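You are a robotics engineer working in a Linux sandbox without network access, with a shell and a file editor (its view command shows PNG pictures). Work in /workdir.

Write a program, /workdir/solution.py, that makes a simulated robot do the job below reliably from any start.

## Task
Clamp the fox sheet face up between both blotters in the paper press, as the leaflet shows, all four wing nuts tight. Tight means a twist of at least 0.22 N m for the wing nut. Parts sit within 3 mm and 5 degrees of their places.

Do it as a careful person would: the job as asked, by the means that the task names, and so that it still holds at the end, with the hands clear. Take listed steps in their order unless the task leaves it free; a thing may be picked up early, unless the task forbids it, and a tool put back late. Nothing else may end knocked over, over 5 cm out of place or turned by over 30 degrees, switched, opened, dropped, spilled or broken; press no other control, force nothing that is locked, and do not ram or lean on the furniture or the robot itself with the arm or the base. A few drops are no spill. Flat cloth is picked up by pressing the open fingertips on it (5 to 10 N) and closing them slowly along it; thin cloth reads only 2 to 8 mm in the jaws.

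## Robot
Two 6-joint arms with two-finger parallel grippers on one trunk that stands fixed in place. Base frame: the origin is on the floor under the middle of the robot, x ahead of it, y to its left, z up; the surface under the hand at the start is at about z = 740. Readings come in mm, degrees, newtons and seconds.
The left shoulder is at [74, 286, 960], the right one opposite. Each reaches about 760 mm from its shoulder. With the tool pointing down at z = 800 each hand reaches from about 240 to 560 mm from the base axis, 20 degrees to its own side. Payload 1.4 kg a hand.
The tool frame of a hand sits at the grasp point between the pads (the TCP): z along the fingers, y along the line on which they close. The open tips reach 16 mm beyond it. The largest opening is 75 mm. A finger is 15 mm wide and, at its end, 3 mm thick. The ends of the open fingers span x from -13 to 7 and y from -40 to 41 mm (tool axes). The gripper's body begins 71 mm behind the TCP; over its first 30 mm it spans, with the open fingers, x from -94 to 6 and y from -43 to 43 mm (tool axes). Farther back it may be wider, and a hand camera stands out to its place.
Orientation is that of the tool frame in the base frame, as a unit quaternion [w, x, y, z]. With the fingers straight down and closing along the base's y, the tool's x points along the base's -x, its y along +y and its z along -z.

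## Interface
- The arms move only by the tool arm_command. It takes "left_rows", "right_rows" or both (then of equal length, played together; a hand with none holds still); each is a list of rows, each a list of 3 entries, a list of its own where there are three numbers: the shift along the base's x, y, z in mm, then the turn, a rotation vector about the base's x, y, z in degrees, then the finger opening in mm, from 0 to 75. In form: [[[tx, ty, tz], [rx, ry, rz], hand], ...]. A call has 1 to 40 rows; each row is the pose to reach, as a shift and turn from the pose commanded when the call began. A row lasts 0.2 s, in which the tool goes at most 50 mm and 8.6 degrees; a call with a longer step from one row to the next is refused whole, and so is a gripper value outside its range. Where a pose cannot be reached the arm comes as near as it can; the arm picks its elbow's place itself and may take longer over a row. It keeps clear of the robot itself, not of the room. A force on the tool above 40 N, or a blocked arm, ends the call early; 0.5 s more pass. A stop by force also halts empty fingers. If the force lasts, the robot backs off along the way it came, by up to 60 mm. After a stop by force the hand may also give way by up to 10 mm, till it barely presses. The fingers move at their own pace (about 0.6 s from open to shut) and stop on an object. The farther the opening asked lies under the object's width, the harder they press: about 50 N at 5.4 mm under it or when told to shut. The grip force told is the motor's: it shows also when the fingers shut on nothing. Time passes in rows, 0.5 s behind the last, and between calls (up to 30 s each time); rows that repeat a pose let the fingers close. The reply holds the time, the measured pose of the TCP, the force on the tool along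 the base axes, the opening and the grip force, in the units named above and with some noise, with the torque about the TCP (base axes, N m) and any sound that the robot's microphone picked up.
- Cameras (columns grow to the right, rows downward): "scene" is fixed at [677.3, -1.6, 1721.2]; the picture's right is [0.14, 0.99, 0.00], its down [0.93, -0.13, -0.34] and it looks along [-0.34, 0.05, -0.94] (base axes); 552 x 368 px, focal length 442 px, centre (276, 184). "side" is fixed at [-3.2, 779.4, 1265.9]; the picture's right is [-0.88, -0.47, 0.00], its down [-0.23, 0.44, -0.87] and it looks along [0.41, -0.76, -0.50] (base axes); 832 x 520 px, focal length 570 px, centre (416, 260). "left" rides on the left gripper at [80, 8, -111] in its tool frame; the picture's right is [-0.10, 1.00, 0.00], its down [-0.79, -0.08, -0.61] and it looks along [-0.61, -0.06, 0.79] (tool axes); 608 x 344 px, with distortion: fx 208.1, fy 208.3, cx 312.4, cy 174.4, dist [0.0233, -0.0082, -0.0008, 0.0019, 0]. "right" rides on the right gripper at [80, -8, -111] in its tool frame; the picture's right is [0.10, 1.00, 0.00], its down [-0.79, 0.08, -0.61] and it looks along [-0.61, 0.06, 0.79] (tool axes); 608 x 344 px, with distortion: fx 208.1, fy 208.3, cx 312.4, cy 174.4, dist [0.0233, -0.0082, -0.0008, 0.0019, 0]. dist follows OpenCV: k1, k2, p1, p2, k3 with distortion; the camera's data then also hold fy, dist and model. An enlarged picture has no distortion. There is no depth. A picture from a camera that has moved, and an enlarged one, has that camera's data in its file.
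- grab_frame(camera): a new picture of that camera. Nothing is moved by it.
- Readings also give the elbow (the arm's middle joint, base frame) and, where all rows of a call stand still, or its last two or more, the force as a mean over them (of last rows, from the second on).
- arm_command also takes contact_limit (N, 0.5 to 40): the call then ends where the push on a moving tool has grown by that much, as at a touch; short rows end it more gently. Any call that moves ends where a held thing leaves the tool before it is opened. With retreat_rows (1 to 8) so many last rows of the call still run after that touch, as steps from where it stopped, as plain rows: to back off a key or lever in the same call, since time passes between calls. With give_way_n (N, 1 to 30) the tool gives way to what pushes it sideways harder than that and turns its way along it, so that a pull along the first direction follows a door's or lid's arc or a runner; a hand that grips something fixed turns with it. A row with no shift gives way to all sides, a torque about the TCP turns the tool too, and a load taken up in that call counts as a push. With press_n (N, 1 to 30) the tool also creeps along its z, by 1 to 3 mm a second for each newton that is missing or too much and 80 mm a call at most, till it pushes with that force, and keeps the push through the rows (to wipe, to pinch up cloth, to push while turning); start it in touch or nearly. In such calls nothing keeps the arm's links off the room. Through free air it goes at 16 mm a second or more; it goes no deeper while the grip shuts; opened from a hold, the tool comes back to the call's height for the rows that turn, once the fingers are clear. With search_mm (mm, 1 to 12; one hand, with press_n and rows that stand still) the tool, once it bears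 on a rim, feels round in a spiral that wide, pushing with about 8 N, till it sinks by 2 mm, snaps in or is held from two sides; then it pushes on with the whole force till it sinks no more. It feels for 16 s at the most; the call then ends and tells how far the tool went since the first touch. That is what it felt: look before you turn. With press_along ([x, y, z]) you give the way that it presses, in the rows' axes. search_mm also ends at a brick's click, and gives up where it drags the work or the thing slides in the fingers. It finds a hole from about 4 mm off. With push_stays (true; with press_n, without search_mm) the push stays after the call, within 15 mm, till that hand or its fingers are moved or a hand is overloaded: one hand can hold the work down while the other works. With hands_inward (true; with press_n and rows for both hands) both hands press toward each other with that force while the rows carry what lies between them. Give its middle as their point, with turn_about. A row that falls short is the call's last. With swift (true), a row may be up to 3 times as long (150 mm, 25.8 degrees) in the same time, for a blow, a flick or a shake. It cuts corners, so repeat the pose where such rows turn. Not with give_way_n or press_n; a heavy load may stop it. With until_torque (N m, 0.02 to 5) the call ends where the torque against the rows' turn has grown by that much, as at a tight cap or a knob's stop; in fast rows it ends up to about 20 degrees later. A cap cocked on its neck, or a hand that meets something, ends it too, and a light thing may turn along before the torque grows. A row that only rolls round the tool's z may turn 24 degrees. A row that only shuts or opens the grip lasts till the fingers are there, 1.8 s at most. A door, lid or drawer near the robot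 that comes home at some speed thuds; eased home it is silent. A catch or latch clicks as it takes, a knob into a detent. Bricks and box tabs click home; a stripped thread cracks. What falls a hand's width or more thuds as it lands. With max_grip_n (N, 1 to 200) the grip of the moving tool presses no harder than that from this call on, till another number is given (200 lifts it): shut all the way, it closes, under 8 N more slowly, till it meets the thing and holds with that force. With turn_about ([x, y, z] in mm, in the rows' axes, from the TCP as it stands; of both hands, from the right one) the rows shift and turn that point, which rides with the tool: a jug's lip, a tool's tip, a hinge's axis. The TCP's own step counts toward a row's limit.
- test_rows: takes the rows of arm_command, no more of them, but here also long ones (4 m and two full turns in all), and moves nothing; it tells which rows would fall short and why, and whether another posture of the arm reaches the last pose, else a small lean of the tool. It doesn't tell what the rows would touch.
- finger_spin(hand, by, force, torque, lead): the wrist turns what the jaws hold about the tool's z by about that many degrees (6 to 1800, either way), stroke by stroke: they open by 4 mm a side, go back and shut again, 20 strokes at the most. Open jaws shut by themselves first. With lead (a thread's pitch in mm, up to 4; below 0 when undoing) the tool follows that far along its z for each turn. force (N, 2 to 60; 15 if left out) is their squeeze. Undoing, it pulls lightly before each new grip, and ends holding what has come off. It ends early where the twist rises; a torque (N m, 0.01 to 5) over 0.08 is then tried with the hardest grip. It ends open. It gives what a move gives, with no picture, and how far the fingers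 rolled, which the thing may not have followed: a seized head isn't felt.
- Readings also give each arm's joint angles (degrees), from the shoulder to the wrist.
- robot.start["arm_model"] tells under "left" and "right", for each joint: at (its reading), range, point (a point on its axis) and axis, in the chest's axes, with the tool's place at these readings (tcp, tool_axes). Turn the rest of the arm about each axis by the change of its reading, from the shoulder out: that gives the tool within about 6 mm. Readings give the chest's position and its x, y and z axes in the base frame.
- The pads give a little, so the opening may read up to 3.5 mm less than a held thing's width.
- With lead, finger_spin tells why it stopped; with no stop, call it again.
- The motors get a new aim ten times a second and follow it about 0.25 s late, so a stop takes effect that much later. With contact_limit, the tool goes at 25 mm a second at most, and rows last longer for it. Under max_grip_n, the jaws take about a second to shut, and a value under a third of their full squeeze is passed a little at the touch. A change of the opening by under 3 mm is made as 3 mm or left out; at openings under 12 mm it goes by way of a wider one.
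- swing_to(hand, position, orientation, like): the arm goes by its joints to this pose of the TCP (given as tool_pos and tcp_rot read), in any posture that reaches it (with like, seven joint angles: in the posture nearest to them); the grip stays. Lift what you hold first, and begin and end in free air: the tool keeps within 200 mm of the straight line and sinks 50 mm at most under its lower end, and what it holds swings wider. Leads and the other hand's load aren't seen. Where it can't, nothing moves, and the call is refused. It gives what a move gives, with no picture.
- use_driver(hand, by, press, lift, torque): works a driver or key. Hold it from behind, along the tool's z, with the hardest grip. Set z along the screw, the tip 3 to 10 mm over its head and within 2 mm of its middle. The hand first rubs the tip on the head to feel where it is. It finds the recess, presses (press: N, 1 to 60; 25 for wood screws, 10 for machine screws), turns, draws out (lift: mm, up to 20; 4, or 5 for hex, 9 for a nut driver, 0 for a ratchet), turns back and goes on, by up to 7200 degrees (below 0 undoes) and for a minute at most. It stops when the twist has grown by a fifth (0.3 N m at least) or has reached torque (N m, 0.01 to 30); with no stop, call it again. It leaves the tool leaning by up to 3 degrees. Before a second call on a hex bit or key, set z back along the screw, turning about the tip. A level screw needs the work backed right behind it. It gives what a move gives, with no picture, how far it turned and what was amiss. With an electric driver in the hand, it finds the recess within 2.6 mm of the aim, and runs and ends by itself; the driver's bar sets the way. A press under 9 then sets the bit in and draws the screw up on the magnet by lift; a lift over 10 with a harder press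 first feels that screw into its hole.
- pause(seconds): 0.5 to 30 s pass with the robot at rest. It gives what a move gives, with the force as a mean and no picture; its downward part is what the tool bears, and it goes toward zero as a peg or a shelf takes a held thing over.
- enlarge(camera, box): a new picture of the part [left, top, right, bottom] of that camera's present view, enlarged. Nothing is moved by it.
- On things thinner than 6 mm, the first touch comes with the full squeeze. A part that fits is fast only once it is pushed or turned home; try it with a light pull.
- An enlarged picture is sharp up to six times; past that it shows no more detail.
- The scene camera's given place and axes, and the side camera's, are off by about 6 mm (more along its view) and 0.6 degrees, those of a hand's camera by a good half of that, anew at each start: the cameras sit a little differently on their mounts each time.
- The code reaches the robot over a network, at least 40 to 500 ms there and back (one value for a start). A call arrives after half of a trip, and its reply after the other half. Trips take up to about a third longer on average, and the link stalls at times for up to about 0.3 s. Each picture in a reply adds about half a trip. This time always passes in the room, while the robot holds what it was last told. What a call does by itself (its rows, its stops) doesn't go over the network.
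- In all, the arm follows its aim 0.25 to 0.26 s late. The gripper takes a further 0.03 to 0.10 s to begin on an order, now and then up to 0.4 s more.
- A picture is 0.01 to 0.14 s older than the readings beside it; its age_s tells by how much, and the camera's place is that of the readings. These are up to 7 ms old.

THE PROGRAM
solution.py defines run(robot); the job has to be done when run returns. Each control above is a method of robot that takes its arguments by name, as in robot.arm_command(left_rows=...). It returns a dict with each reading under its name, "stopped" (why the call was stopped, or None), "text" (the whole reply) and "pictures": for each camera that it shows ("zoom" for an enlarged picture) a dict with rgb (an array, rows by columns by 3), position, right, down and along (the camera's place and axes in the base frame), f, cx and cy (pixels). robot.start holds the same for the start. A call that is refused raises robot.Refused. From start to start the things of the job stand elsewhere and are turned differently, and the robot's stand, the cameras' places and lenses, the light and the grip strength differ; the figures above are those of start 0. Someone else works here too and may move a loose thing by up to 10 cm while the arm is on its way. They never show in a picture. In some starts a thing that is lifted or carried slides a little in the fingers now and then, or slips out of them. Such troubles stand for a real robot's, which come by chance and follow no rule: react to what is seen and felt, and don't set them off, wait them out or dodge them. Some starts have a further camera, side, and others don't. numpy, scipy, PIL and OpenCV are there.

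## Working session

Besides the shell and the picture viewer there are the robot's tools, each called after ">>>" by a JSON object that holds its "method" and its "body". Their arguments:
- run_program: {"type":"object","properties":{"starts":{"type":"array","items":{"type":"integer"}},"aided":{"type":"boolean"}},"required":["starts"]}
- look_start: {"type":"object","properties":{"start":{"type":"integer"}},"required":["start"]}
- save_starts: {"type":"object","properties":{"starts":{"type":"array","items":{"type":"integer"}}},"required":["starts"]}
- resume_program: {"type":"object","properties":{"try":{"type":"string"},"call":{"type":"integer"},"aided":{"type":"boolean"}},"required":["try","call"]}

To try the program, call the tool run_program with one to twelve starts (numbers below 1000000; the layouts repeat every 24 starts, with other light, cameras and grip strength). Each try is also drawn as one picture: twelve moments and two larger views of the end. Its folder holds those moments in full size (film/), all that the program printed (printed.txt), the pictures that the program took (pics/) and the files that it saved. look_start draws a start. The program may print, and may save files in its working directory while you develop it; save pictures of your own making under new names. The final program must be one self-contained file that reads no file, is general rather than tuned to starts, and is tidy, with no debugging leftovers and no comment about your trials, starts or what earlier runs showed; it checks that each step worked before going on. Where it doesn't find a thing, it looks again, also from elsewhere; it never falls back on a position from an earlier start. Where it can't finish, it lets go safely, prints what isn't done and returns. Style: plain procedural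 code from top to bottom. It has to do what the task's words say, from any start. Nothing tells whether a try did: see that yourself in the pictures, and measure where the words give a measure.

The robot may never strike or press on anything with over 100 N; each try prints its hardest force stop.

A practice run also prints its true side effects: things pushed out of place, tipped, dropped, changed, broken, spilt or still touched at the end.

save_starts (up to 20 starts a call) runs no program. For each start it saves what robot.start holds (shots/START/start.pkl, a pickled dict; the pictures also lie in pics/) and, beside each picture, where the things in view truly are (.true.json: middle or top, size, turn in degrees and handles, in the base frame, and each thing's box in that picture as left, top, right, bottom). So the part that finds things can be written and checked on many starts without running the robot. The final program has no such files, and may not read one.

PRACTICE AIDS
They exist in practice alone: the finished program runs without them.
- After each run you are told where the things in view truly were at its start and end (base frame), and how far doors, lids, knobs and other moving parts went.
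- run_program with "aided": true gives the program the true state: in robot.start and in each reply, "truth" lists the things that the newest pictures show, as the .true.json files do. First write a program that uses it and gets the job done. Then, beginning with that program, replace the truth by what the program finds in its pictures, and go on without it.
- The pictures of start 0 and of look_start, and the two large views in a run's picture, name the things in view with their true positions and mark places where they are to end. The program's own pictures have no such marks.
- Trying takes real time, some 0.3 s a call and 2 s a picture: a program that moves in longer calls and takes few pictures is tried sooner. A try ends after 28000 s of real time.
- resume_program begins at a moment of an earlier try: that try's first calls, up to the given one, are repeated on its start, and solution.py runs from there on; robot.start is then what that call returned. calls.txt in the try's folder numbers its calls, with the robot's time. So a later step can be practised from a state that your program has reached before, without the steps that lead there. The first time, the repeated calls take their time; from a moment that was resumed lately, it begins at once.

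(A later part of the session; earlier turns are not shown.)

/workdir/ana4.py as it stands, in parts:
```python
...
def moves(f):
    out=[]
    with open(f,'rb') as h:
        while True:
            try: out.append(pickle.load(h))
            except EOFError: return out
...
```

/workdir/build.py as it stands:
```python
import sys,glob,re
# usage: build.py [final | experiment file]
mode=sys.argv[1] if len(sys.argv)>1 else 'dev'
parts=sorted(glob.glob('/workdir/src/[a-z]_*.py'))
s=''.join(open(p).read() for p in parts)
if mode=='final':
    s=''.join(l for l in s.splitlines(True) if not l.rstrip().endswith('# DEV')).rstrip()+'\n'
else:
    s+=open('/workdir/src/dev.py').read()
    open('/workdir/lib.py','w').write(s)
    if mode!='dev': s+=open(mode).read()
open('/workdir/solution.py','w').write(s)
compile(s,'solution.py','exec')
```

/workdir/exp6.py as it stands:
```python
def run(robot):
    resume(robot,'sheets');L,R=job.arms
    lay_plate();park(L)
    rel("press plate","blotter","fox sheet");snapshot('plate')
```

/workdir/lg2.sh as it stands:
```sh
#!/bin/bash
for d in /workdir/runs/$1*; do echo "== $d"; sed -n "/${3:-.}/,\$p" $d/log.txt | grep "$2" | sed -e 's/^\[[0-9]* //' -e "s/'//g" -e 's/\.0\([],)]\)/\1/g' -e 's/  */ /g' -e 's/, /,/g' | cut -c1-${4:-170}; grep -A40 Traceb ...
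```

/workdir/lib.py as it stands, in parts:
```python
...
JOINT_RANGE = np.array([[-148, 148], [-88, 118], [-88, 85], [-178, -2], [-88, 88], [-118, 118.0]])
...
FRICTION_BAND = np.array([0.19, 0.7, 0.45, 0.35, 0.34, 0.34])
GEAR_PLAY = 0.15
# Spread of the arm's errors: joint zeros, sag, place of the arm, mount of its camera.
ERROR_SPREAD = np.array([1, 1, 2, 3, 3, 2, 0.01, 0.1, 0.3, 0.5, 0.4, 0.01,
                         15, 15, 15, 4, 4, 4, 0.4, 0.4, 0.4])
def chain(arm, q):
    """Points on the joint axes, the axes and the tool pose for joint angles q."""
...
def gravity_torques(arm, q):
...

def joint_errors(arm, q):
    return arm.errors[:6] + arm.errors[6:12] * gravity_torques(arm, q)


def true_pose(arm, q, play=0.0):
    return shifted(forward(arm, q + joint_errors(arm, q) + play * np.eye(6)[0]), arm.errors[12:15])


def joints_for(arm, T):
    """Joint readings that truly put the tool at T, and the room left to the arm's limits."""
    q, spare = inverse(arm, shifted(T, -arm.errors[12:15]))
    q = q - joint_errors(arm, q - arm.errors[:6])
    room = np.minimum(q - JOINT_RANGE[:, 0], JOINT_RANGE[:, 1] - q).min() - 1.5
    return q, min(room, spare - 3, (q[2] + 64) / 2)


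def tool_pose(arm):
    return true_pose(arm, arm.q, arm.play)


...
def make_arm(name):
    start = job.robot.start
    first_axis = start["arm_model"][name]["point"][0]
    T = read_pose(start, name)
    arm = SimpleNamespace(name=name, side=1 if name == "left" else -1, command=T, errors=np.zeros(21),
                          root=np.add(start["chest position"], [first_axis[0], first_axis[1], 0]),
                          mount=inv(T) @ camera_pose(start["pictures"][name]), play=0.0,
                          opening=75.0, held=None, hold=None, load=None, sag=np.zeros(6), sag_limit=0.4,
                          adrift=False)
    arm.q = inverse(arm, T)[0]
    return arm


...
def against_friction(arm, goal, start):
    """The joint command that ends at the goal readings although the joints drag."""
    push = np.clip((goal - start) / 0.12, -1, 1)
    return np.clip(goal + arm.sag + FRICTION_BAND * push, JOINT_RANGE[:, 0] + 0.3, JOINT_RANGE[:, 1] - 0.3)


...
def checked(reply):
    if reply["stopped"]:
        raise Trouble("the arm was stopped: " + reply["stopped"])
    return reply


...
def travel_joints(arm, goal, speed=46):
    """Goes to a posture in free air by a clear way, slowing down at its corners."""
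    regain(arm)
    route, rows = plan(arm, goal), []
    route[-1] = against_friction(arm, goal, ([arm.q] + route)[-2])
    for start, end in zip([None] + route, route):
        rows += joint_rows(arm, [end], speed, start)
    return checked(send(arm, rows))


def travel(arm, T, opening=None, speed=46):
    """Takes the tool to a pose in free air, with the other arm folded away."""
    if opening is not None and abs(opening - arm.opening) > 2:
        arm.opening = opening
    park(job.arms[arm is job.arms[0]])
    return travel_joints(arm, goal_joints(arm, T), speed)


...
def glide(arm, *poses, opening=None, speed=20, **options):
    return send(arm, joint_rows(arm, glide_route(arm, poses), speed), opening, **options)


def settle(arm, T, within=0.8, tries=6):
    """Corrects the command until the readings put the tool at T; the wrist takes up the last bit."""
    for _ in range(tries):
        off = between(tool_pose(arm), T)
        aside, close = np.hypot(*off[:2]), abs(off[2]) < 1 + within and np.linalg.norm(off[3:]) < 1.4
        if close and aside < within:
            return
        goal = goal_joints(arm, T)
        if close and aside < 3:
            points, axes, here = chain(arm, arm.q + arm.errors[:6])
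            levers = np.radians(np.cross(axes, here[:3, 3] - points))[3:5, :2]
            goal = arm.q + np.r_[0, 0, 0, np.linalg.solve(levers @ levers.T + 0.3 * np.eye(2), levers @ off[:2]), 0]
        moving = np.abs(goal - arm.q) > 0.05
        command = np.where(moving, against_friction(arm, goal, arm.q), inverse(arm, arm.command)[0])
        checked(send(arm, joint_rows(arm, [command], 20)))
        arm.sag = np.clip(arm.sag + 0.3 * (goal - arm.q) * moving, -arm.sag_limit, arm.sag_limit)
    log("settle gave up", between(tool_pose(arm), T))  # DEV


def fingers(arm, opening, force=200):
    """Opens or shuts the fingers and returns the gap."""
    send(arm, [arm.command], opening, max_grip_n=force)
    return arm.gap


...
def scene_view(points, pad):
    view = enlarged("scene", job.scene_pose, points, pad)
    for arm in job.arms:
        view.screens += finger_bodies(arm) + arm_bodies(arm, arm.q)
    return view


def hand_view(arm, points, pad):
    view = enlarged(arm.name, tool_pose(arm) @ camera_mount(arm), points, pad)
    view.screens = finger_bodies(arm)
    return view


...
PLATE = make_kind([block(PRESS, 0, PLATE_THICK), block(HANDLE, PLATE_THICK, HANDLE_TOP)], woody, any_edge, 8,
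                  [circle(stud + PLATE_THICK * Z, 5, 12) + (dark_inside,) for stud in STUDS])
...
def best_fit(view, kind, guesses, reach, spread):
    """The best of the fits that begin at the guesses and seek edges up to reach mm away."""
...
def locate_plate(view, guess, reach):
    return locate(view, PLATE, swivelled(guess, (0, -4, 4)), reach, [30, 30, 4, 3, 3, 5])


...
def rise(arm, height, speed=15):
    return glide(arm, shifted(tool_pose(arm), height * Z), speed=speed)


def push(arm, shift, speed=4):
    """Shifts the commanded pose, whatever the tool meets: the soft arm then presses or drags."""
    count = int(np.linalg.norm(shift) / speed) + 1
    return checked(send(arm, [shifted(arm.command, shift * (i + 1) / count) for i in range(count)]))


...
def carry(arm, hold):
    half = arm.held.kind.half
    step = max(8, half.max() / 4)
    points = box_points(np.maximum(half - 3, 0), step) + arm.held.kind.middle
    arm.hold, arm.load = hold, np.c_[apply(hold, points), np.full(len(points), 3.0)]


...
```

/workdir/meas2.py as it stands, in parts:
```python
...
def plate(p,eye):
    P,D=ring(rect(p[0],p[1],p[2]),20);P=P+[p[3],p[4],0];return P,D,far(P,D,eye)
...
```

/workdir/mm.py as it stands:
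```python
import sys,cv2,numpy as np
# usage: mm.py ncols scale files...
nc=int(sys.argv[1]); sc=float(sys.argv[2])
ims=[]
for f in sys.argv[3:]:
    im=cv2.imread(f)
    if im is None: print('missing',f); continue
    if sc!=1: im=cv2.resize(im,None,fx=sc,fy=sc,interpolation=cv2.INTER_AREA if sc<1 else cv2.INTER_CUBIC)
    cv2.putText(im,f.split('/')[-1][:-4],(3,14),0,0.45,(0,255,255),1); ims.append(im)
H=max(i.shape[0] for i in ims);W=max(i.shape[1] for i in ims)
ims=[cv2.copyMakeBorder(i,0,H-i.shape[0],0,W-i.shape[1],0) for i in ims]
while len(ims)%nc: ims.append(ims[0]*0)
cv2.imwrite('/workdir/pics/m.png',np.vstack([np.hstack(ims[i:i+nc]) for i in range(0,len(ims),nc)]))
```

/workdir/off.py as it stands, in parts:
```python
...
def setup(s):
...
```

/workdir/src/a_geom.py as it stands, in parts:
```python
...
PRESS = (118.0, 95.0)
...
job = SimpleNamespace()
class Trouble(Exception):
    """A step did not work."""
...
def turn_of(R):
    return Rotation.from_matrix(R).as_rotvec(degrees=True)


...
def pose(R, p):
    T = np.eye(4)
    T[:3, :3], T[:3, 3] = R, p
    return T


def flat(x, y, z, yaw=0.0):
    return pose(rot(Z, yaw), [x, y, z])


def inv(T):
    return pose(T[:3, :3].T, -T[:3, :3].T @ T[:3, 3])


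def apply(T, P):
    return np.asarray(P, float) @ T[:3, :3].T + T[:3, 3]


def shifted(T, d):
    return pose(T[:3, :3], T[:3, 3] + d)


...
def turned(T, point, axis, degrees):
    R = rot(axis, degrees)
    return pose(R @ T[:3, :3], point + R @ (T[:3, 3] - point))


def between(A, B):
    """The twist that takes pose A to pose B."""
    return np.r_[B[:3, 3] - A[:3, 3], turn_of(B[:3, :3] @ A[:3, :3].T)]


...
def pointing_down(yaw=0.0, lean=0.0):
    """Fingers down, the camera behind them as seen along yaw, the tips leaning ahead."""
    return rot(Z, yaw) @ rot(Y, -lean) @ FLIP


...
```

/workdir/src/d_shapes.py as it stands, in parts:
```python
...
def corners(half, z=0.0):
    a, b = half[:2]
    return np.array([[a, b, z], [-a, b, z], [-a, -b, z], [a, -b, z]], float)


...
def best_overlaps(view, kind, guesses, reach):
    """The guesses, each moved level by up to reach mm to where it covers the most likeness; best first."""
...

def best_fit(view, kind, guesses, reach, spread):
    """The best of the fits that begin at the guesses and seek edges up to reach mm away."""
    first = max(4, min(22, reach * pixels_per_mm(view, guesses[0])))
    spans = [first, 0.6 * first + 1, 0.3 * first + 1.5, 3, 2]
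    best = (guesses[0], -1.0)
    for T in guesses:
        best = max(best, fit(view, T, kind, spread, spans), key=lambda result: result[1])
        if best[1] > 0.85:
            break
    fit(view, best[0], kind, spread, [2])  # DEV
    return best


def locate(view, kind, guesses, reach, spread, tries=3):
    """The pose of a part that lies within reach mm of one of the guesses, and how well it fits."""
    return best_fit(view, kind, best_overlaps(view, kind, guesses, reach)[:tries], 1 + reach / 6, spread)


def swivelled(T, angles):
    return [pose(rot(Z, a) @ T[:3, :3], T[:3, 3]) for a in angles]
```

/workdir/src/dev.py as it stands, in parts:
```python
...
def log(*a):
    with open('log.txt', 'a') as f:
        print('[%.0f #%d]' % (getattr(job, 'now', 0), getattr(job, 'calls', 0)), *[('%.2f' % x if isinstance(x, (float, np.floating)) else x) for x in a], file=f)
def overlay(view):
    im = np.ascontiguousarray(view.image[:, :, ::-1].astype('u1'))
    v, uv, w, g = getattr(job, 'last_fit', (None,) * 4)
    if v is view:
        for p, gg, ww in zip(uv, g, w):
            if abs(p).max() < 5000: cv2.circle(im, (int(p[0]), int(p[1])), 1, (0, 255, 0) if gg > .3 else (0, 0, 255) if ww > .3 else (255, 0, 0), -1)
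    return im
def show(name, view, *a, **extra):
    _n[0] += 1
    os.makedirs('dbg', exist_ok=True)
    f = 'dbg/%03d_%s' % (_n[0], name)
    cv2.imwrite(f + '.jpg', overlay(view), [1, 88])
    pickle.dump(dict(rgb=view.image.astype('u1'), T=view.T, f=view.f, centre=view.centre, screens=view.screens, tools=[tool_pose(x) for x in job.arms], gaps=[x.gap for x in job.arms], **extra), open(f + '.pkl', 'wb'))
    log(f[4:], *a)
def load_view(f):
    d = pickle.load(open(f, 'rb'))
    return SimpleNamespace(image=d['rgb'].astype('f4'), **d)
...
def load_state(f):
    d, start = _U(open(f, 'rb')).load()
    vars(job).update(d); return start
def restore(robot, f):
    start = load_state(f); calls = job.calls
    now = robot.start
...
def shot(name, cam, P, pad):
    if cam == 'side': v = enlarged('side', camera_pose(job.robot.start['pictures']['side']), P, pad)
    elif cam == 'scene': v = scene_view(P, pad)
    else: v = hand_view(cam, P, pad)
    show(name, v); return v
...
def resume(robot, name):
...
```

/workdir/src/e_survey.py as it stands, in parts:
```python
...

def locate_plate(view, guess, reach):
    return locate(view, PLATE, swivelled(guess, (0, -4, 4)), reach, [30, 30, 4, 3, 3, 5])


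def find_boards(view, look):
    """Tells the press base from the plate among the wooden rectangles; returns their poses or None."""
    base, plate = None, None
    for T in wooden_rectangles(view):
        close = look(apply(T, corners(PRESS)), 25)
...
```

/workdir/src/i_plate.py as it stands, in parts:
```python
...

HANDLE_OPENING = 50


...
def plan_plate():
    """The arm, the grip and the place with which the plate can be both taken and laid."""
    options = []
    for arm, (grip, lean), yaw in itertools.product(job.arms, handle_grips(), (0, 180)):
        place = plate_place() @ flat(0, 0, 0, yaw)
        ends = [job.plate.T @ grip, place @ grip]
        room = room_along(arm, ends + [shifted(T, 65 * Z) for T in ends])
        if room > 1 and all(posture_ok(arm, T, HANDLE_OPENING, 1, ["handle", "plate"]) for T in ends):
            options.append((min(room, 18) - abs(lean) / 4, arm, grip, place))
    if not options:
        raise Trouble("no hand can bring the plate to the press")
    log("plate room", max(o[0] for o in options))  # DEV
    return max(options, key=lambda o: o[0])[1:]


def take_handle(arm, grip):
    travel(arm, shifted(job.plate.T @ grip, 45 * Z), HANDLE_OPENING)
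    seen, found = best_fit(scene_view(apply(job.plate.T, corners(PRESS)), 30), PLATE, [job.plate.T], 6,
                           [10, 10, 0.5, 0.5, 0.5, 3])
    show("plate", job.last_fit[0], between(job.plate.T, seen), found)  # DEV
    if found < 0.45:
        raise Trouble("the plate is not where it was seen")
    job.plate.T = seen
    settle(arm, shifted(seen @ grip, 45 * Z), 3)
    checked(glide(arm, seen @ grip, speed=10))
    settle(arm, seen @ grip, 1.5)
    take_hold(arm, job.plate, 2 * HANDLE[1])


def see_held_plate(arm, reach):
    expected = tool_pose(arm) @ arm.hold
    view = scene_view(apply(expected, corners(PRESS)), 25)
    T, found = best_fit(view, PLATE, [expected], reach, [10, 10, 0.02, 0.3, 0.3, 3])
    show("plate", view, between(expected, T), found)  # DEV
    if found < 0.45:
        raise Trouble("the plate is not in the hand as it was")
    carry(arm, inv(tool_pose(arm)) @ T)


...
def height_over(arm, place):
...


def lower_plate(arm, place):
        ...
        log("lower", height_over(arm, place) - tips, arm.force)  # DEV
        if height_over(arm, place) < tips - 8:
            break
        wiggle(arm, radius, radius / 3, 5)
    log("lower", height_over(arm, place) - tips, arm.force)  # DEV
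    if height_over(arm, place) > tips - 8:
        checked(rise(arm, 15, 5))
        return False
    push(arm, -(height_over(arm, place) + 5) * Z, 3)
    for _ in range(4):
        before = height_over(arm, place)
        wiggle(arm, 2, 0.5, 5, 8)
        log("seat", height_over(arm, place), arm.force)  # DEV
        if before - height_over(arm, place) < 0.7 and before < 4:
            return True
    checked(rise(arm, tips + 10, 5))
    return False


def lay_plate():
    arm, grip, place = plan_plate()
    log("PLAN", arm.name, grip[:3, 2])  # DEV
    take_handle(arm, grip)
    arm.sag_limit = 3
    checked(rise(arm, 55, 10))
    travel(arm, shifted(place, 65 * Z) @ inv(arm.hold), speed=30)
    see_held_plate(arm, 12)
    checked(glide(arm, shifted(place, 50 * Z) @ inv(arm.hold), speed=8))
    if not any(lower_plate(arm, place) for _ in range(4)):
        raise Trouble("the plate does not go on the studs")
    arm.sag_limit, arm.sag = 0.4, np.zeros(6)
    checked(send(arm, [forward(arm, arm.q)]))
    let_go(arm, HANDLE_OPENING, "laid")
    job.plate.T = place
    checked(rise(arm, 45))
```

>>> {"method": "resume_program", "body": {"try": "runs/027_start14", "call": 250, "aided": true}}

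```text
start 14: the program ran to its end; ended at 404 s after 36 calls; force stops 0; side effects: none; picture: runs/031_start14/film.png
truly, at the start (base frame, mm): press base middle [508.0, 0.0, 776.0], turned -90.0 degrees; blotter middle [533.0, -258.0, 815.0], turned 90.0 degrees; fox sheet middle [533.0, -211.0, 805.0], turned -90.0 degrees; blotter middle [533.0, -308.0, 815.0], turned 90.0 degrees; press plate middle [549.0, 335.0, 767.0], turned -2.0 degrees; spacer washer middle [329.0, 111.0, 752.0], turned -10.0 degrees; spacer washer middle [392.0, 127.0, 752.0], turned -15.0 degrees; spacer washer middle [446.0, 125.0, 752.0], turned 70.0 degrees; spacer washer middle [371.0, 316.0, 752.0], turned -23.0 degrees; wing nut middle [376.0, -160.0, 758.0], turned 160.0 degrees; wing nut middle [354.0, -243.0, 756.0], turned 154.0 degrees; wing nut middle [376.0, -284.0, 758.0], turned -170.0 degrees; wing nut middle [376.0, -346.0, 758.0], turned -155.0 degrees; sheet holder middle [533.0, -260.0, 762.0], turned -90.0 degrees; press drawing board middle [488.0, 0.0, 744.0], turned -90.0 degrees
truly, at the end (base frame, mm): press base middle [508.0, 0.0, 776.0], turned -90.0 degrees; blotter middle [509.0, 0.0, 771.0], turned -90.0 degrees; blotter middle [510.0, -1.0, 774.0], turned -89.0 degrees; press plate middle [507.0, 1.0, 794.0], turned -90.0 degrees; spacer washer middle [329.0, 111.0, 752.0], turned -10.0 degrees; spacer washer middle [392.0, 127.0, 752.0], turned -15.0 degrees; spacer washer middle [446.0, 125.0, 752.0], turned 70.0 degrees; spacer washer middle [371.0, 316.0, 752.0], turned -23.0 degrees; wing nut middle [376.0, -160.0, 758.0], turned 160.0 degrees; wing nut middle [357.0, -244.0, 756.0], turned 154.0 degrees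; wing nut middle [376.0, -284.0, 758.0], turned -170.0 degrees; wing nut middle [376.0, -346.0, 758.0], turned -155.0 degrees
```

```bash
cd /workdir && ./lg2.sh 030 . ; ./lg2.sh 031 .
```

```text
== /workdir/runs/030_start8
#157] RESUMED 027_start8/state_sheets.pkl 0.70
#157] plate room 13.00
#157] PLAN left [ 0.34 0. -0.94]
#159] 001_plate [ 0.3 3.54 0.1 0.02 -0.34 0.38] 0.53
#163] gap 21.80 22.00
#166] 002_plate [-3.37 -1.07 -0. -0.08 0.18 0.26] 0.80
#171] settle gave up [ 5.03 -1.83 7.09 -0.3 -1.3 -0.13]
#172] 003_plate [ 1.3 2.25 -0. 0.01 0.17 0.26] 0.86
#172] hover [ 4.5 -4.26 7.13 -0.31 -1.48 -0.39] [ 0.01 -0.83 -1.07 -0.27 0.05 -0.02]
#176] settle gave up [ 0.62 0.03 1.19 -0.1 -0.21 0.02]
#177] 004_plate [-0.87 0.1 -0. -0.04 0.25 -0.02] 0.91
#177] hover [ 1.62 -0.12 1.2 -0.06 -0.46 0.04] [-0.09 -1.36 -0.96 -0.66 0.06 0.04]
#181] settle gave up [ 0.98 0.08 1.23 0.08 -0.36 0.08]
#182] 005_plate [ 0.27 0.08 -0. -0.09 0.32 0.18] 0.92
#182] hover [ 0.93 0.06 1.24 0.18 -0.68 -0.1 ] [-0.09 -1.36 -0.96 -0.97 0.2 0.04]
#183] lower -2.98 [-0.4 -0.2 -3.1]
#184] lower -6.64 [ 0.3 0.5 -0.7]
#185] lower -7.15 [0.9 0. 3.4]
#186] lower -8.25 [ 0.5 -1.1 3.3]
#188] seat 15.65 [-1.9 -0.7 10.8]
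#189] seat 13.50 [-1.7 -1.3 9.7]
#190] seat 11.94 [-3.8 -1.1 13.3]
#191] seat 11.51 [-3. 0.2 13.6]
#196] 006_plate [-0.43 -0.14 0. 0.01 -0. -1.1 ] 0.48
#196] hover [ 0.73 0.11 1.58 -0.14 -0.1 1.52] [ 0.02 -1.12 -0.96 -0.91 0.1 0.09]
#198] 007_plate [-0.14 -0.25 -0. 0.02 0.02 -0.19] 0.46
#198] hover [ 0.65 0.47 0.31 0.08 -0.06 0.24] [ 0.02 -1.12 -1.02 -0.88 0.14 0.09]
#199] lower -4.89 [ 0.1 -0.1 -4. ]
#200] lower -12.42 [-0.7 0. -2.2]
#200] lower -12.42 [-0.7 0. -2.2]
#202] seat 15.01 [-0.6 -1.6 5.6]
#203] seat 14.25 [ 0.1 -1.5 7.9]
#204] seat 13.52 [-2.2 -1.7 9.9]
#205] seat 12.99 [-2.4 -1.4 11. ]
#209] 008_plate [-0.11 0.45 0. -0.01 -0.02 0.18] 0.47
#209] hover [ 0.09 0.14 0.13 0.13 0.07 -0.17] [ 0.06 -0.96 -1.03 -0.74 0.13 0.13]
#210] lower -5.89 [ 1.3 -0.4 -3.5]
#211] lower -11.53 [-0.5 0.2 -2.3]
#211] lower -11.53 [-0.5 0.2 -2.3]
#213] seat 14.21 [-0.9 -0.9 6.4]
#214] seat 13.56 [-1. -0.7 7.8]
#215] seat 13.03 [-2.5 -0.6 9.2]
#216] seat 12.87 [-1.9 -0.3 11.9]
#221] settle gave up [ 0.53 -1.03 0.54 -0.11 -0.15 -0.09]
#222] 009_plate [-0.2 -0.66 -0. 0.03 0.01 -0.21] 0.44
<run_path>.Trouble: the plate is not in the hand as it was
== /workdir/runs/031_start14
#250] RESUMED 027_start14/state_sheets.pkl 1.00
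#250] plate room 10.50
#250] PLAN left [ 0.5 0. -0.87]
#252] 001_plate [ 0.14 -0.09 0.05 0.06 -0.07 -0. ] 0.93
#256] gap 21.80 22.00
#259] 002_plate [ 3.33 0.63 -0. 0.05 0.15 -0.42] 0.86
#264] settle gave up [ 2.4 -1.11 3.79 -0.3 -0.89 0.11]
#265] 003_plate [ 1.14 1.08 0. -0.14 -0.11 -0.17] 0.81
#265] hover [ 1.78 -2.35 3.92 -0.16 -0.78 0.28] [ 0.01 -0.45 -0.21 -0.46 0.49 -0.08]
#269] 004_plate [-0.44 0.88 0. -0.18 -0.13 -0.17] 0.71
#269] hover [ 1.31 -1.35 1.33 -0.01 -0.26 0.22] [-0.05 -0.53 -0.06 -0.98 0.49 -0.03]
#273] settle gave up [ 0.93 -0.18 1.32 0.34 -0.12 0.33]
#274] 005_plate [ 0.67 -1.57 -0. 0.05 0.12 0.45] 0.89
#274] hover [ 0.32 1.63 1.35 0.29 -0.24 -0.12] [-0.05 -0.53 -0.06 -1.22 0.66 -0.03]
#276] 006_plate [-0.01 -0.28 -0. 0.05 0.16 0.02] 0.90
#276] hover [ 0.68 0.83 1.25 -0.11 -0.54 -0.16] [-0.05 -0.53 -0.06 -1.31 0.74 -0.03]
#277] lower -12.73 [-0.1 -1.3 -3. ]
#277] lower -12.73 [-0.1 -1.3 -3. ]
#279] seat 1.60 [-1.1 0.5 2.7]
#280] seat 0.80 [-2.4 1.2 4.2]
#281] seat 0.29 [-2.5 -0.6 6.1]
#286] TRUE [(pre,[-1,1,18],0),(blo,[1,0,-5],0),(blo,[2,-1,-2],1)]
#286] snapshot plate
```

```bash
cd /workdir && ls runs/030_start8/film; python3 mm.py 3 0.75 runs/030_start8/dbg/001_plate.jpg runs/030_start8/dbg/002_plate.jpg runs/030_start8/dbg/006_plate.jpg; python3 - <<'E'
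from off import *
setup(8)
f=open('runs/030_start8/moves.pkl','rb');L=job.arms[0]
load_state('runs/027_start8/state_sheets.pkl');L=job.arms[0]
for i in range(9):
    n,Q,q,h,F,Tq,g,o=pickle.load(f)
    print(len(Q),'cmd',true_pose(L,Q[-1])[:3,3].round(),'at',true_pose(L,q)[:3,3].round(),(Q[-1]-q).round(1),F)
    if len(Q)>12: print(np.array([true_pose(L,x)[:3,3] for x in Q[::2]]).round().tolist())
E
```

```text
00_204s.png
01_205s.png
02_216s.png
03_216s.png
04_228s.png
05_242s.png
06_255s.png
07_268s.png
08_283s.png
09_283s.png
10_300s.png
11_316s.png
16 cmd [572. 443. 822.] at [570. 445. 825.] [-0.2  0.3  0.2 -0.7 -0.4 -0.4] [-1.7 -1.2  0.6]
[[88.0, 554.0, 1039.0], [139.0, 587.0, 1025.0], [218.0, 613.0, 1001.0], [299.0, 616.0, 973.0], [378.0, 600.0, 941.0], [450.0, 566.0, 906.0], [512.0, 518.0, 870.0], [562.0, 459.0, 832.0]]
2 cmd [569. 452. 830.] at [570. 449. 824.] [ 0.4 -1.1  0.8 -0.5 -0.3 -0.2] [ 2.3  0.7 -0.1]
8 cmd [565. 451. 773.] at [570. 450. 783.] [ 0.3  0.6  0.9 -0.6 -0.   0. ] [-0.3 -0.3  0.9]
2 cmd [560. 452. 772.] at [567. 451. 781.] [ 0.2  0.7  0.5  0.6  0.3 -0. ] [-1.3  0.2  1.4]
2 cmd [560. 452. 772.] at [568. 451. 781.] [ 0.3  0.7  0.5  0.6  0.3 -0.2] [-0.17 -0.36  1.87]
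10 cmd [569. 452. 844.] at [557. 446. 816.] [ 0.2 -2.7 -0.8 -0.8 -0.1  0.1] [-1.1 -0.6 -4. ]
12 cmd [551. 190. 878.] at [545. 193. 857.] [-0.1 -2.4 -0.5 -0.2 -0.2  0.3] [ 1.7 -0.2 -3.3]
5 cmd [556. 195. 864.] at [547. 195. 851.] [ 0.3 -1.3 -0.3 -1.1 -0.4 -0.3] [-1.8 -0.1 -3.6]
3 cmd [553. 195. 838.] at [546. 196. 833.] [ 0.3 -0.1 -0.6 -0.8 -0.4  0.1] [ 0.9 -0.1 -2.8]
```

View /workdir/pics/m.png

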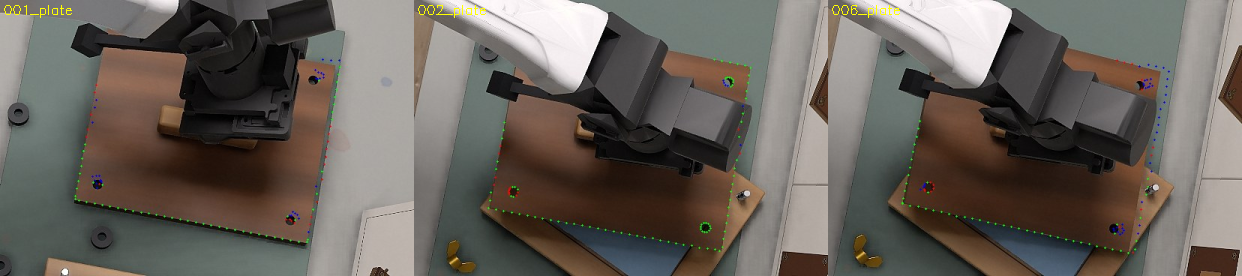

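```bash
cd /workdir && grep 'board' runs/027_start8/log.txt; python3 - <<'E'
from off import *
load_state('runs/027_start8/state_sheets.pkl')
print(job.plate.T, job.base[:3,3], job.board[:3,3])
v=load_view('runs/030_start8/dbg/001_plate.pkl')
T,f=locate_plate(v,job.plate.T,20);print(T[:3,3],turn_of(T[:3,:3]),f)
T,f=best_fit(v,PLATE,[T],6,[30,30,30,5,5,5]);print(T[:3,3],turn_of(T[:3,:3]),f)
a=overlay(v)
import glob
b=[cv2.imread(f) for f in sorted(glob.glob('runs/027_start8/dbg/*board.jpg'))]
cv2.imwrite('pics/m.png',np.hstack([a]+b))
E
```

```text
[6 #5] 001_board [572. 446. 762.] 0.00 0.89
[6 #6] 002_board [556. 192. 762.] 1.00 0
[6 #8] 003_board [572. 444. 762.] 0.00 0.67
[6 #9] 004_board [558. 190. 762.] 1.00 0
[[  1.     0.03  -0.06 574.74]
 [ -0.03   1.     0.01 445.73]
 [  0.06  -0.01   1.   746.76]
 [  0.     0.     0.     1.  ]] [556.74 191.02 770.5 ] [536.72 188.6  748.  ]
[572.75 445.76 746.48] [-0.25  0.06 -0.16] 0.9616290330886841
[572.69 445.65 746.94] [-0.16  0.27 -0.12] 0.9714575409889221
```

View /workdir/pics/m.png

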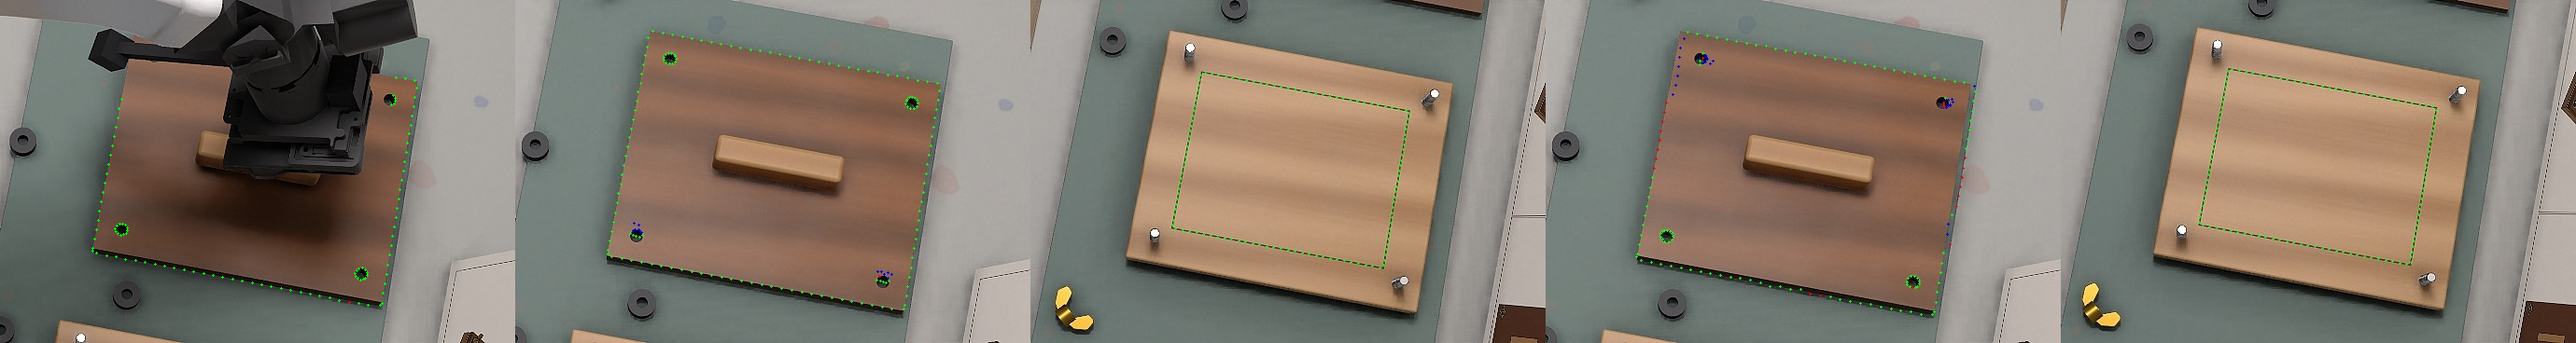

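```bash
cd /workdir && python3 - <<'E'
p='src/b_arm.py';s=open(p).read()
s=s.replace("GEAR_PLAY = 0.15\n","GEAR_PLAY = 0.15\nSOFTNESS = np.array([0.9, 0.9, 0.8, 2.3, 2.5, 2.5])\n")
s=s.replace('''def joint_errors(arm, q):
    return arm.errors[:6] + arm.errors[6:12] * gravity_torques(arm, q)
''','''def load_torques(arm, q):
    if not arm.weight:
        return np.zeros(6)
    points, axes, T = chain(arm, q)
    return (np.cross(T[:3, 3] - points, -0.001 * arm.weight * Z) * axes).sum(1)


def joint_errors(arm, q):
    return arm.errors[:6] + arm.errors[6:12] * (gravity_torques(arm, q) + load_torques(arm, q))
''')
s=s.replace("sag=np.zeros(6), sag_limit=0.4,\n                          adrift=False)","weight=0.0, sag=np.zeros(6), adrift=False)")
s=s.replace('''    push = np.clip((goal - start) / 0.12, -1, 1)
    return np.clip(goal + arm.sag + FRICTION_BAND * push, JOINT_RANGE[:, 0] + 0.3, JOINT_RANGE[:, 1] - 0.3)
''','''    command = goal + arm.sag + FRICTION_BAND * np.clip((goal - start) / 0.12, -1, 1) - SOFTNESS * load_torques(arm, goal)
    return np.clip(command, JOINT_RANGE[:, 0] + 0.3, JOINT_RANGE[:, 1] - 0.3)
''')
s=s.replace("        arm.sag = np.clip(arm.sag + 0.3 * (goal - arm.q) * moving, -arm.sag_limit, arm.sag_limit)\n","        limit = 0.4 + arm.weight / 3\n        arm.sag = np.clip(arm.sag + 0.3 * (goal - arm.q) * moving, -limit, limit)\n")
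s=s.replace('''    route[-1] = against_friction(arm, goal, ([arm.q] + route)[-2])
''','''    route = [against_friction(arm, end, start) for start, end in zip([arm.q] + route, route)]
''')
open(p,'w').write(s)
p='src/e_survey.py';s=open(p).read()
s=s.replace('''def locate_plate(view, guess, reach):
    return locate(view, PLATE, swivelled(guess, (0, -4, 4)), reach, [30, 30, 4, 3, 3, 5])
''','''def locate_plate(view, guess, reach):
    """The plate as it lies like the guess, or tilted from that where this fits clearly better."""
    T = best_overlaps(view, PLATE, swivelled(guess, (0, -4, 4)), reach)[0]
    guesses = [T @ flat(x, y, 0) for x, y in ((0, 0), (4, 0), (-4, 0), (0, 4), (0, -4))]
    level, level_fit = best_fit(view, PLATE, guesses, 5, [30, 30, 3, 0.3, 0.3, 5], 0.94)
    tilted, tilted_fit = best_fit(view, PLATE, [level] + guesses, 5, [30, 30, 4, 3, 3, 5], max(0.85, level_fit - 0.02))
    return (tilted, tilted_fit) if tilted_fit > level_fit + 0.03 else (level, level_fit)
''')
open(p,'w').write(s)
p='src/d_shapes.py';s=open(p).read()
s=s.replace("def best_fit(view, kind, guesses, reach, spread):","def best_fit(view, kind, guesses, reach, spread, enough=0.85):").replace("if best[1] > 0.85:","if best[1] > enough:")
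open(p,'w').write(s)
p='src/i_plate.py';s=open(p).read()
s=s.replace("HANDLE_OPENING = 50\n","HANDLE_OPENING, PLATE_WEIGHT = 50, 3.6\n")
a=s.index("    seen, found = best_fit(scene_view(apply(job.plate.T");b=s.index("    if found < 0.45:\n        raise Trouble(\"the plate is not where")
s=s[:a]+'''    view = hand_view(arm, apply(job.plate.T, corners(PRESS)), 30)
    seen, found = locate_plate(view, job.plate.T, 20)
    show("plate", view, between(job.plate.T, seen), found)  # DEV
'''+s[b:]
s=s.replace('''def see_held_plate(arm, reach):
''','''def see_plate_in_hand(arm):
    """Measures with the hand's camera how the plate hangs in the fingers."""
    expected = tool_pose(arm) @ arm.hold
    view = hand_view(arm, apply(expected, corners(PRESS)), 20)
    guesses = [turned(expected, tool_pose(arm)[:3, 3], expected[:3, 1], a) for a in (0, 3, -3, 7, -7)]
    T, found = best_fit(view, PLATE, guesses, 4, [3, 3, 3, 3, 3, 1])
    show("inhand", view, between(expected, T), found)  # DEV
    if found < 0.45:
        raise Trouble("the plate is not in the hand as it was")
    carry(arm, inv(tool_pose(arm)) @ T)


def see_held_plate(arm, reach):
    """Measures with the fixed camera where the plate hangs over the base."""
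''')
s=s.replace("[10, 10, 0.02, 0.3, 0.3, 3])","[10, 10, 0.02, 0.02, 0.02, 3])")
s=s.replace('''    push(arm, -(height_over(arm, place) + 5) * Z, 3)
''','''    arm.weight = 0
    push(arm, -(height_over(arm, place) + 12) * Z, 3)
''')
s=s.replace('''    checked(rise(arm, tips + 10, 5))
''','''    arm.weight = PLATE_WEIGHT
    checked(rise(arm, tips + 10, 5))
''')
s=s.replace('''    arm.sag_limit = 3
    checked(rise(arm, 55, 10))
''','''    arm.weight = PLATE_WEIGHT
    lifted = shifted(tool_pose(arm), 70 * Z)
    checked(glide(arm, lifted, speed=10))
    log("lifted", between(tool_pose(arm), lifted))  # DEV
    settle(arm, lifted, 4)
    see_plate_in_hand(arm)
''').replace("    arm.sag_limit, arm.sag = 0.4, np.zeros(6)\n","    arm.sag = np.zeros(6)\n")
s=s.replace("travel(arm, shifted(place, 65 * Z) @ inv(arm.hold), speed=30)\n","travel(arm, shifted(place, 60 * Z) @ inv(arm.hold), speed=30)\n    log('arrived', between(tool_pose(arm) @ arm.hold, shifted(place, 60 * Z)))  # DEV\n")
s=s.replace("[shifted(T, 65 * Z) for T in ends]","[shifted(T, 75 * Z) for T in ends]")
s=s.replace("    checked(glide(arm, shifted(place, 50 * Z) @ inv(arm.hold), speed=8))\n","    checked(glide(arm, shifted(place, 40 * Z) @ inv(arm.hold), speed=8))\n")
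open(p,'w').write(s)
p='src/dev.py';s=open(p).read()
s=s.replace("    vars(job).update(d); return start","    vars(job).update(d)\n    for a in job.arms: a.weight = getattr(a, 'weight', 0.0)\n    return start")
open(p,'w').write(s)
E
python3 build.py exp6.py
```

```text
(no output)
```

>>> {"method": "resume_program", "body": {"try": "runs/027_start8", "call": 157, "aided": true}}

```text
start 8: the program ran to its end; ended at 246 s after 28 calls; force stops 0; side effects: none; picture: runs/032_start8/film.png
truly, at the start (base frame, mm): press base middle [558.0, 200.0, 776.0], turned -90.0 degrees; blotter middle [583.0, -58.0, 815.0], turned 90.0 degrees; fox sheet middle [583.0, -11.0, 805.0], turned -90.0 degrees; blotter middle [583.0, -108.0, 815.0], turned 90.0 degrees; press plate middle [573.0, 455.0, 767.0], turned -90.0 degrees; spacer washer middle [413.0, 586.0, 752.0], turned -165.0 degrees; spacer washer middle [395.0, 281.0, 752.0], turned 165.0 degrees; spacer washer middle [489.0, 329.0, 752.0], turned 115.0 degrees; spacer washer middle [382.0, 441.0, 752.0], turned 9.0 degrees; wing nut middle [405.0, 55.0, 756.0], turned 138.0 degrees; wing nut middle [412.0, -34.0, 756.0], turned 92.0 degrees; wing nut middle [426.0, -84.0, 758.0], turned -170.0 degrees; wing nut middle [426.0, -146.0, 758.0], turned -155.0 degrees; folded shirt middle [503.0, -544.0, 771.0], turned -89.0 degrees; folded shirt middle [513.0, -540.0, 750.0], turned -91.0 degrees; press drawing board middle [538.0, 200.0, 744.0], turned -90.0 degrees
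truly, at the end (base frame, mm): press base middle [558.0, 200.0, 776.0], turned -90.0 degrees; blotter middle [558.0, 201.0, 771.0], turned -88.0 degrees; blotter middle [559.0, 200.0, 774.0], turned -90.0 degrees; press plate middle [559.0, 200.0, 794.0], turned -90.0 degrees; spacer washer middle [413.0, 586.0, 752.0], turned -165.0 degrees; spacer washer middle [395.0, 281.0, 752.0], turned 165.0 degrees; spacer washer middle [489.0, 329.0, 752.0], turned 115.0 degrees; spacer washer middle [382.0, 441.0, 752.0], turned 9.0 degrees; wing nut middle [407.0, 54.0, 756.0], turned 138.0 degrees; wing nut middle [412.0, -36.0, 756.0], turned 92.0 degrees; wing nut middle [426.0, -84.0, 758.0], turned -170.0 degrees; wing nut middle [426.0, -146.0, 758.0], turned -155.0 degrees
```

>>> {"method": "resume_program", "body": {"try": "runs/027_start0", "call": 228, "aided": true}}

```text
start 0: the program ran to its end; ended at 381 s after 27 calls; force stops 0; side effects: none; picture: runs/033_start0/film.png
truly, at the start (base frame, mm): press base middle [503.0, 34.0, 776.0], turned -87.0 degrees; blotter middle [483.0, -158.0, 815.0], turned 90.0 degrees; fox sheet middle [483.0, -111.0, 805.0], turned -90.0 degrees; blotter middle [483.0, -208.0, 815.0], turned 90.0 degrees; press plate middle [469.0, 273.0, 767.0], turned -3.0 degrees; spacer washer middle [349.0, 74.0, 752.0], turned 48.0 degrees; spacer washer middle [344.0, 22.0, 752.0], turned -143.0 degrees; spacer washer middle [281.0, 168.0, 752.0], turned 123.0 degrees; spacer washer middle [295.0, 432.0, 752.0], turned 133.0 degrees; wing nut middle [342.0, -73.0, 756.0], turned 87.0 degrees; wing nut middle [326.0, -122.0, 758.0], turned 175.0 degrees; wing nut middle [326.0, -184.0, 758.0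], turned -170.0 degrees; wing nut middle [326.0, -246.0, 758.0], turned -155.0 degrees; press drawing board middle [438.0, 100.0, 744.0], turned -90.0 degrees; sheet holder middle [483.0, -160.0, 762.0], turned -90.0 degrees
truly, at the end (base frame, mm): press base middle [503.0, 34.0, 776.0], turned -87.0 degrees; blotter middle [502.0, 35.0, 771.0], turned -87.0 degrees; fox sheet middle [504.0, 34.0, 772.0], turned -87.0 degrees; blotter middle [504.0, 34.0, 774.0], turned -87.0 degrees; press plate middle [503.0, 34.0, 794.0], turned -86.0 degrees; spacer washer middle [349.0, 74.0, 752.0], turned 48.0 degrees; spacer washer middle [344.0, 22.0, 752.0], turned -143.0 degrees; spacer washer middle [281.0, 168.0, 752.0], turned 123.0 degrees; spacer washer middle [295.0, 432.0, 752.0], turned 133.0 degrees; wing nut middle [342.0, -75.0, 756.0], turned 87.0 degrees; wing nut middle [326.0, -122.0, 758.0], turned 175.0 degrees; wing nut middle [326.0, -184.0, 758.0], turned -170.0 degrees; wing nut middle [326.0, -246.0, 758.0], turned -155.0 degrees; folded shirt middle [403.0, -645.0, 771.0], turned -89.0 degrees; folded shirt middle [413.0, -641.0, 750.0], turned -91.0 degrees
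```

```bash
cd /workdir && ./lg2.sh 032 . ; ./lg2.sh 033 .
```

```text
== /workdir/runs/032_start8
#157] RESUMED 027_start8/state_sheets.pkl 0.70
#157] plate room 12.85
#157] PLAN left [ 0.34 0. -0.94]
#159] 001_plate [-0.88 2.85 3.51 0.98 3.43 1.38] 1.00
#162] gap 21.80 22.00
#163] lifted [ 2.11 0.67 1.61 0.12 -0.36 -0.16]
#164] 002_inhand [ 0.79 -0.77 0.01 0.08 -0.19 -0.16] 0.85
#165] arrived [ 0.79 2.07 -2.85 0.28 -0.05 0.36]
#166] 003_plate [-1.53 -4.16 -0. 0. -0. 0.32] 0.66
#171] settle gave up [ 0.42 -0.43 -0.32 -0.06 -0.08 0.23]
#172] 004_plate [ 0.82 4.15 -0. -0. 0. -0.15] 0.90
#172] hover [-0.34 -4.6 -0.31 -0.06 -0.08 0.38] [ 0.06 0.21 0.31 -0.58 0.03 0.04]
#176] 005_plate [ 0.19 0.03 -0. -0. 0. -0.18] 0.91
#176] hover [-0.61 -0.04 -0.15 0.37 -0.04 -0.08] [-0.01 0.23 0.28 -0.64 0.08 0.08]
#177] lower -5.44 [ 0.4 0.9 -3.5]
#178] lower -15.43 [-2.1 0.7 -3.9]
#178] lower -15.43 [-2.1 0.7 -3.9]
#180] seat -0.25 [0.5 0.4 4.6]
#185] TRUE [(pre,[1,0,18],0),(blo,[0,1,-5],2),(blo,[1,0,-2],0)]
#185] snapshot plate
== /workdir/runs/033_start0
#228] RESUMED 027_start0/state_sheets.pkl 1.20
#228] plate room 11.75
#228] PLAN left [ 0.42 0. -0.91]
#230] 001_plate [ 7.86 7.69 3.95 1.17 -0.14 0.25] 0.70
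#234] gap 21.70 22.00
#235] lifted [ 0.66 -0.5 -0.81 -0.13 0.16 -0.05]
#236] 002_inhand [-2.42 -6.18 4.36 -0.51 0.05 -0.44] 0.94
#237] arrived [ 0.81 -3. -5.51 0.12 0.12 -0.4 ]
#238] 003_plate [-0.74 -2.26 0. -0. 0. -0.18] 0.83
#243] settle gave up [-1.41 0.71 -1.2 0.24 0.5 0.03]
#244] 004_plate [-0.4 -0.28 0. -0. 0. 0.09] 0.85
#244] hover [-1.28 1.11 -1.19 0.24 0.5 -0.05] [ 0.01 0.43 -0.13 -0.26 0.15 -0.03]
#246] 005_plate [ 0.52 -0.16 0. -0. 0. -0.08] 0.86
#246] hover [ 0.05 -0.32 -0.36 -0.19 0.01 0.12] [ 0.01 0.43 -0.13 -0.36 0.16 -0.03]
#247] lower -3.50 [ 0.5 -0.8 -3. ]
#248] lower -14.96 [-1.3 0.7 -3.8]
#248] lower -14.96 [-1.3 0.7 -3.8]
#250] seat 0.01 [-0.8 -0.8 4. ]
#255] TRUE [(pre,[0,0,18],1),(blo,[-1,1,-5],0),(blo,[1,0,-2],0),(fox,[1,0,-4],0)]
#255] snapshot plate
```

```bash
cd /workdir && python3 - <<'E'
p='src/i_plate.py';s=open(p).read()
s=s.replace("T, found = best_fit(view, PLATE, [expected], reach, [10, 10, 0.02, 0.02, 0.02, 3])","T, found = best_fit(view, PLATE, nudged(expected), reach, [10, 10, 0.02, 0.02, 0.02, 3], 0.88)")
open(p,'w').write(s)
p='src/e_survey.py';s=open(p).read()
s=s.replace('''    T = best_overlaps(view, PLATE, swivelled(guess, (0, -4, 4)), reach)[0]
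    guesses = [T @ flat(x, y, 0) for x, y in ((0, 0), (4, 0), (-4, 0), (0, 4), (0, -4))]
''','''    guesses = nudged(best_overlaps(view, PLATE, swivelled(guess, (0, -4, 4)), reach)[0])
''')
open(p,'w').write(s)
p='src/d_shapes.py';s=open(p).read()
s=s.replace('''def swivelled(''','''def nudged(T):
    return [T @ flat(x, y, 0) for x, y in ((0, 0), (4, 0), (-4, 0), (0, 4), (0, -4))]


def swivelled(''')
open(p,'w').write(s)
E
cat > exp6.py <<'E'
def run(robot):
    resume(robot,'plate');L,R=job.arms
    shot('side','side',apply(job.base,corners(PRESS)),20)
    for yaw,lean in ((0,50),):
        Rm=pointing_down(yaw,lean)
        T=pose(Rm,job.base[:3,3]+[-150,0,15])
        print(joints_for(L,T))
        travel(L,T,75)
        shot('low',L,apply(job.base,corners(PRESS,-10))[1:3],20)
        shot('low',L,apply(job.base,corners(PRESS,-10))[1:2],30)
E
python3 build.py exp6.py
```

```text
(no output)
```

>>> {"method": "resume_program", "body": {"try": "runs/032_start8", "call": 185, "aided": true}}

```text
start 8: the program ran to its end; ended at 251 s after 4 calls; force stops 0; side effects: none; picture: runs/034_start8/film.png
truly, at the start (base frame, mm): press base middle [558.0, 200.0, 776.0], turned -90.0 degrees; blotter middle [583.0, -58.0, 815.0], turned 90.0 degrees; fox sheet middle [583.0, -11.0, 805.0], turned -90.0 degrees; blotter middle [583.0, -108.0, 815.0], turned 90.0 degrees; press plate middle [573.0, 455.0, 767.0], turned -90.0 degrees; spacer washer middle [413.0, 586.0, 752.0], turned -165.0 degrees; spacer washer middle [395.0, 281.0, 752.0], turned 165.0 degrees; spacer washer middle [489.0, 329.0, 752.0], turned 115.0 degrees; spacer washer middle [382.0, 441.0, 752.0], turned 9.0 degrees; wing nut middle [405.0, 55.0, 756.0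], turned 138.0 degrees; wing nut middle [412.0, -34.0, 756.0], turned 92.0 degrees; wing nut middle [426.0, -84.0, 758.0], turned -170.0 degrees; wing nut middle [426.0, -146.0, 758.0], turned -155.0 degrees; folded shirt middle [503.0, -544.0, 771.0], turned -89.0 degrees; folded shirt middle [513.0, -540.0, 750.0], turned -91.0 degrees; press drawing board middle [538.0, 200.0, 744.0], turned -90.0 degrees
truly, at the end (base frame, mm): press base middle [558.0, 200.0, 776.0], turned -90.0 degrees; blotter middle [558.0, 201.0, 771.0], turned -88.0 degrees; blotter middle [559.0, 200.0, 774.0], turned -90.0 degrees; press plate middle [559.0, 200.0, 794.0], turned -90.0 degrees; spacer washer middle [413.0, 586.0, 752.0], turned -165.0 degrees; spacer washer middle [395.0, 281.0, 752.0], turned 165.0 degrees; spacer washer middle [489.0, 329.0, 752.0], turned 115.0 degrees; spacer washer middle [382.0, 441.0, 752.0], turned 9.0 degrees; wing nut middle [407.0, 54.0, 756.0], turned 138.0 degrees; wing nut middle [412.0, -36.0, 756.0], turned 92.0 degrees; wing nut middle [426.0, -84.0, 758.0], turned -170.0 degrees; wing nut middle [426.0, -146.0, 758.0], turned -155.0 degrees; press drawing board middle [538.0, 200.0, 744.0], turned -90.0 degrees; sheet holder middle [583.0, -63.0, 762.0], turned -91.0 degrees; leaflet middle [835.0, 197.0, 873.0], turned -91.0 degrees
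(array([ -21.46,   19.29,   62.14, -132.05,   13.88,   13.76]), np.float64(21.356395218892906))
```

```bash
cd /workdir && ./lg2.sh 034 . ; python3 mm.py 2 1.0 runs/034_start8/dbg/*.jpg
```

```text
== /workdir/runs/034_start8
#185] RESUMED 032_start8/state_plate.pkl 0.10
#186] 001_side
#188] 002_low
#189] 003_low
```

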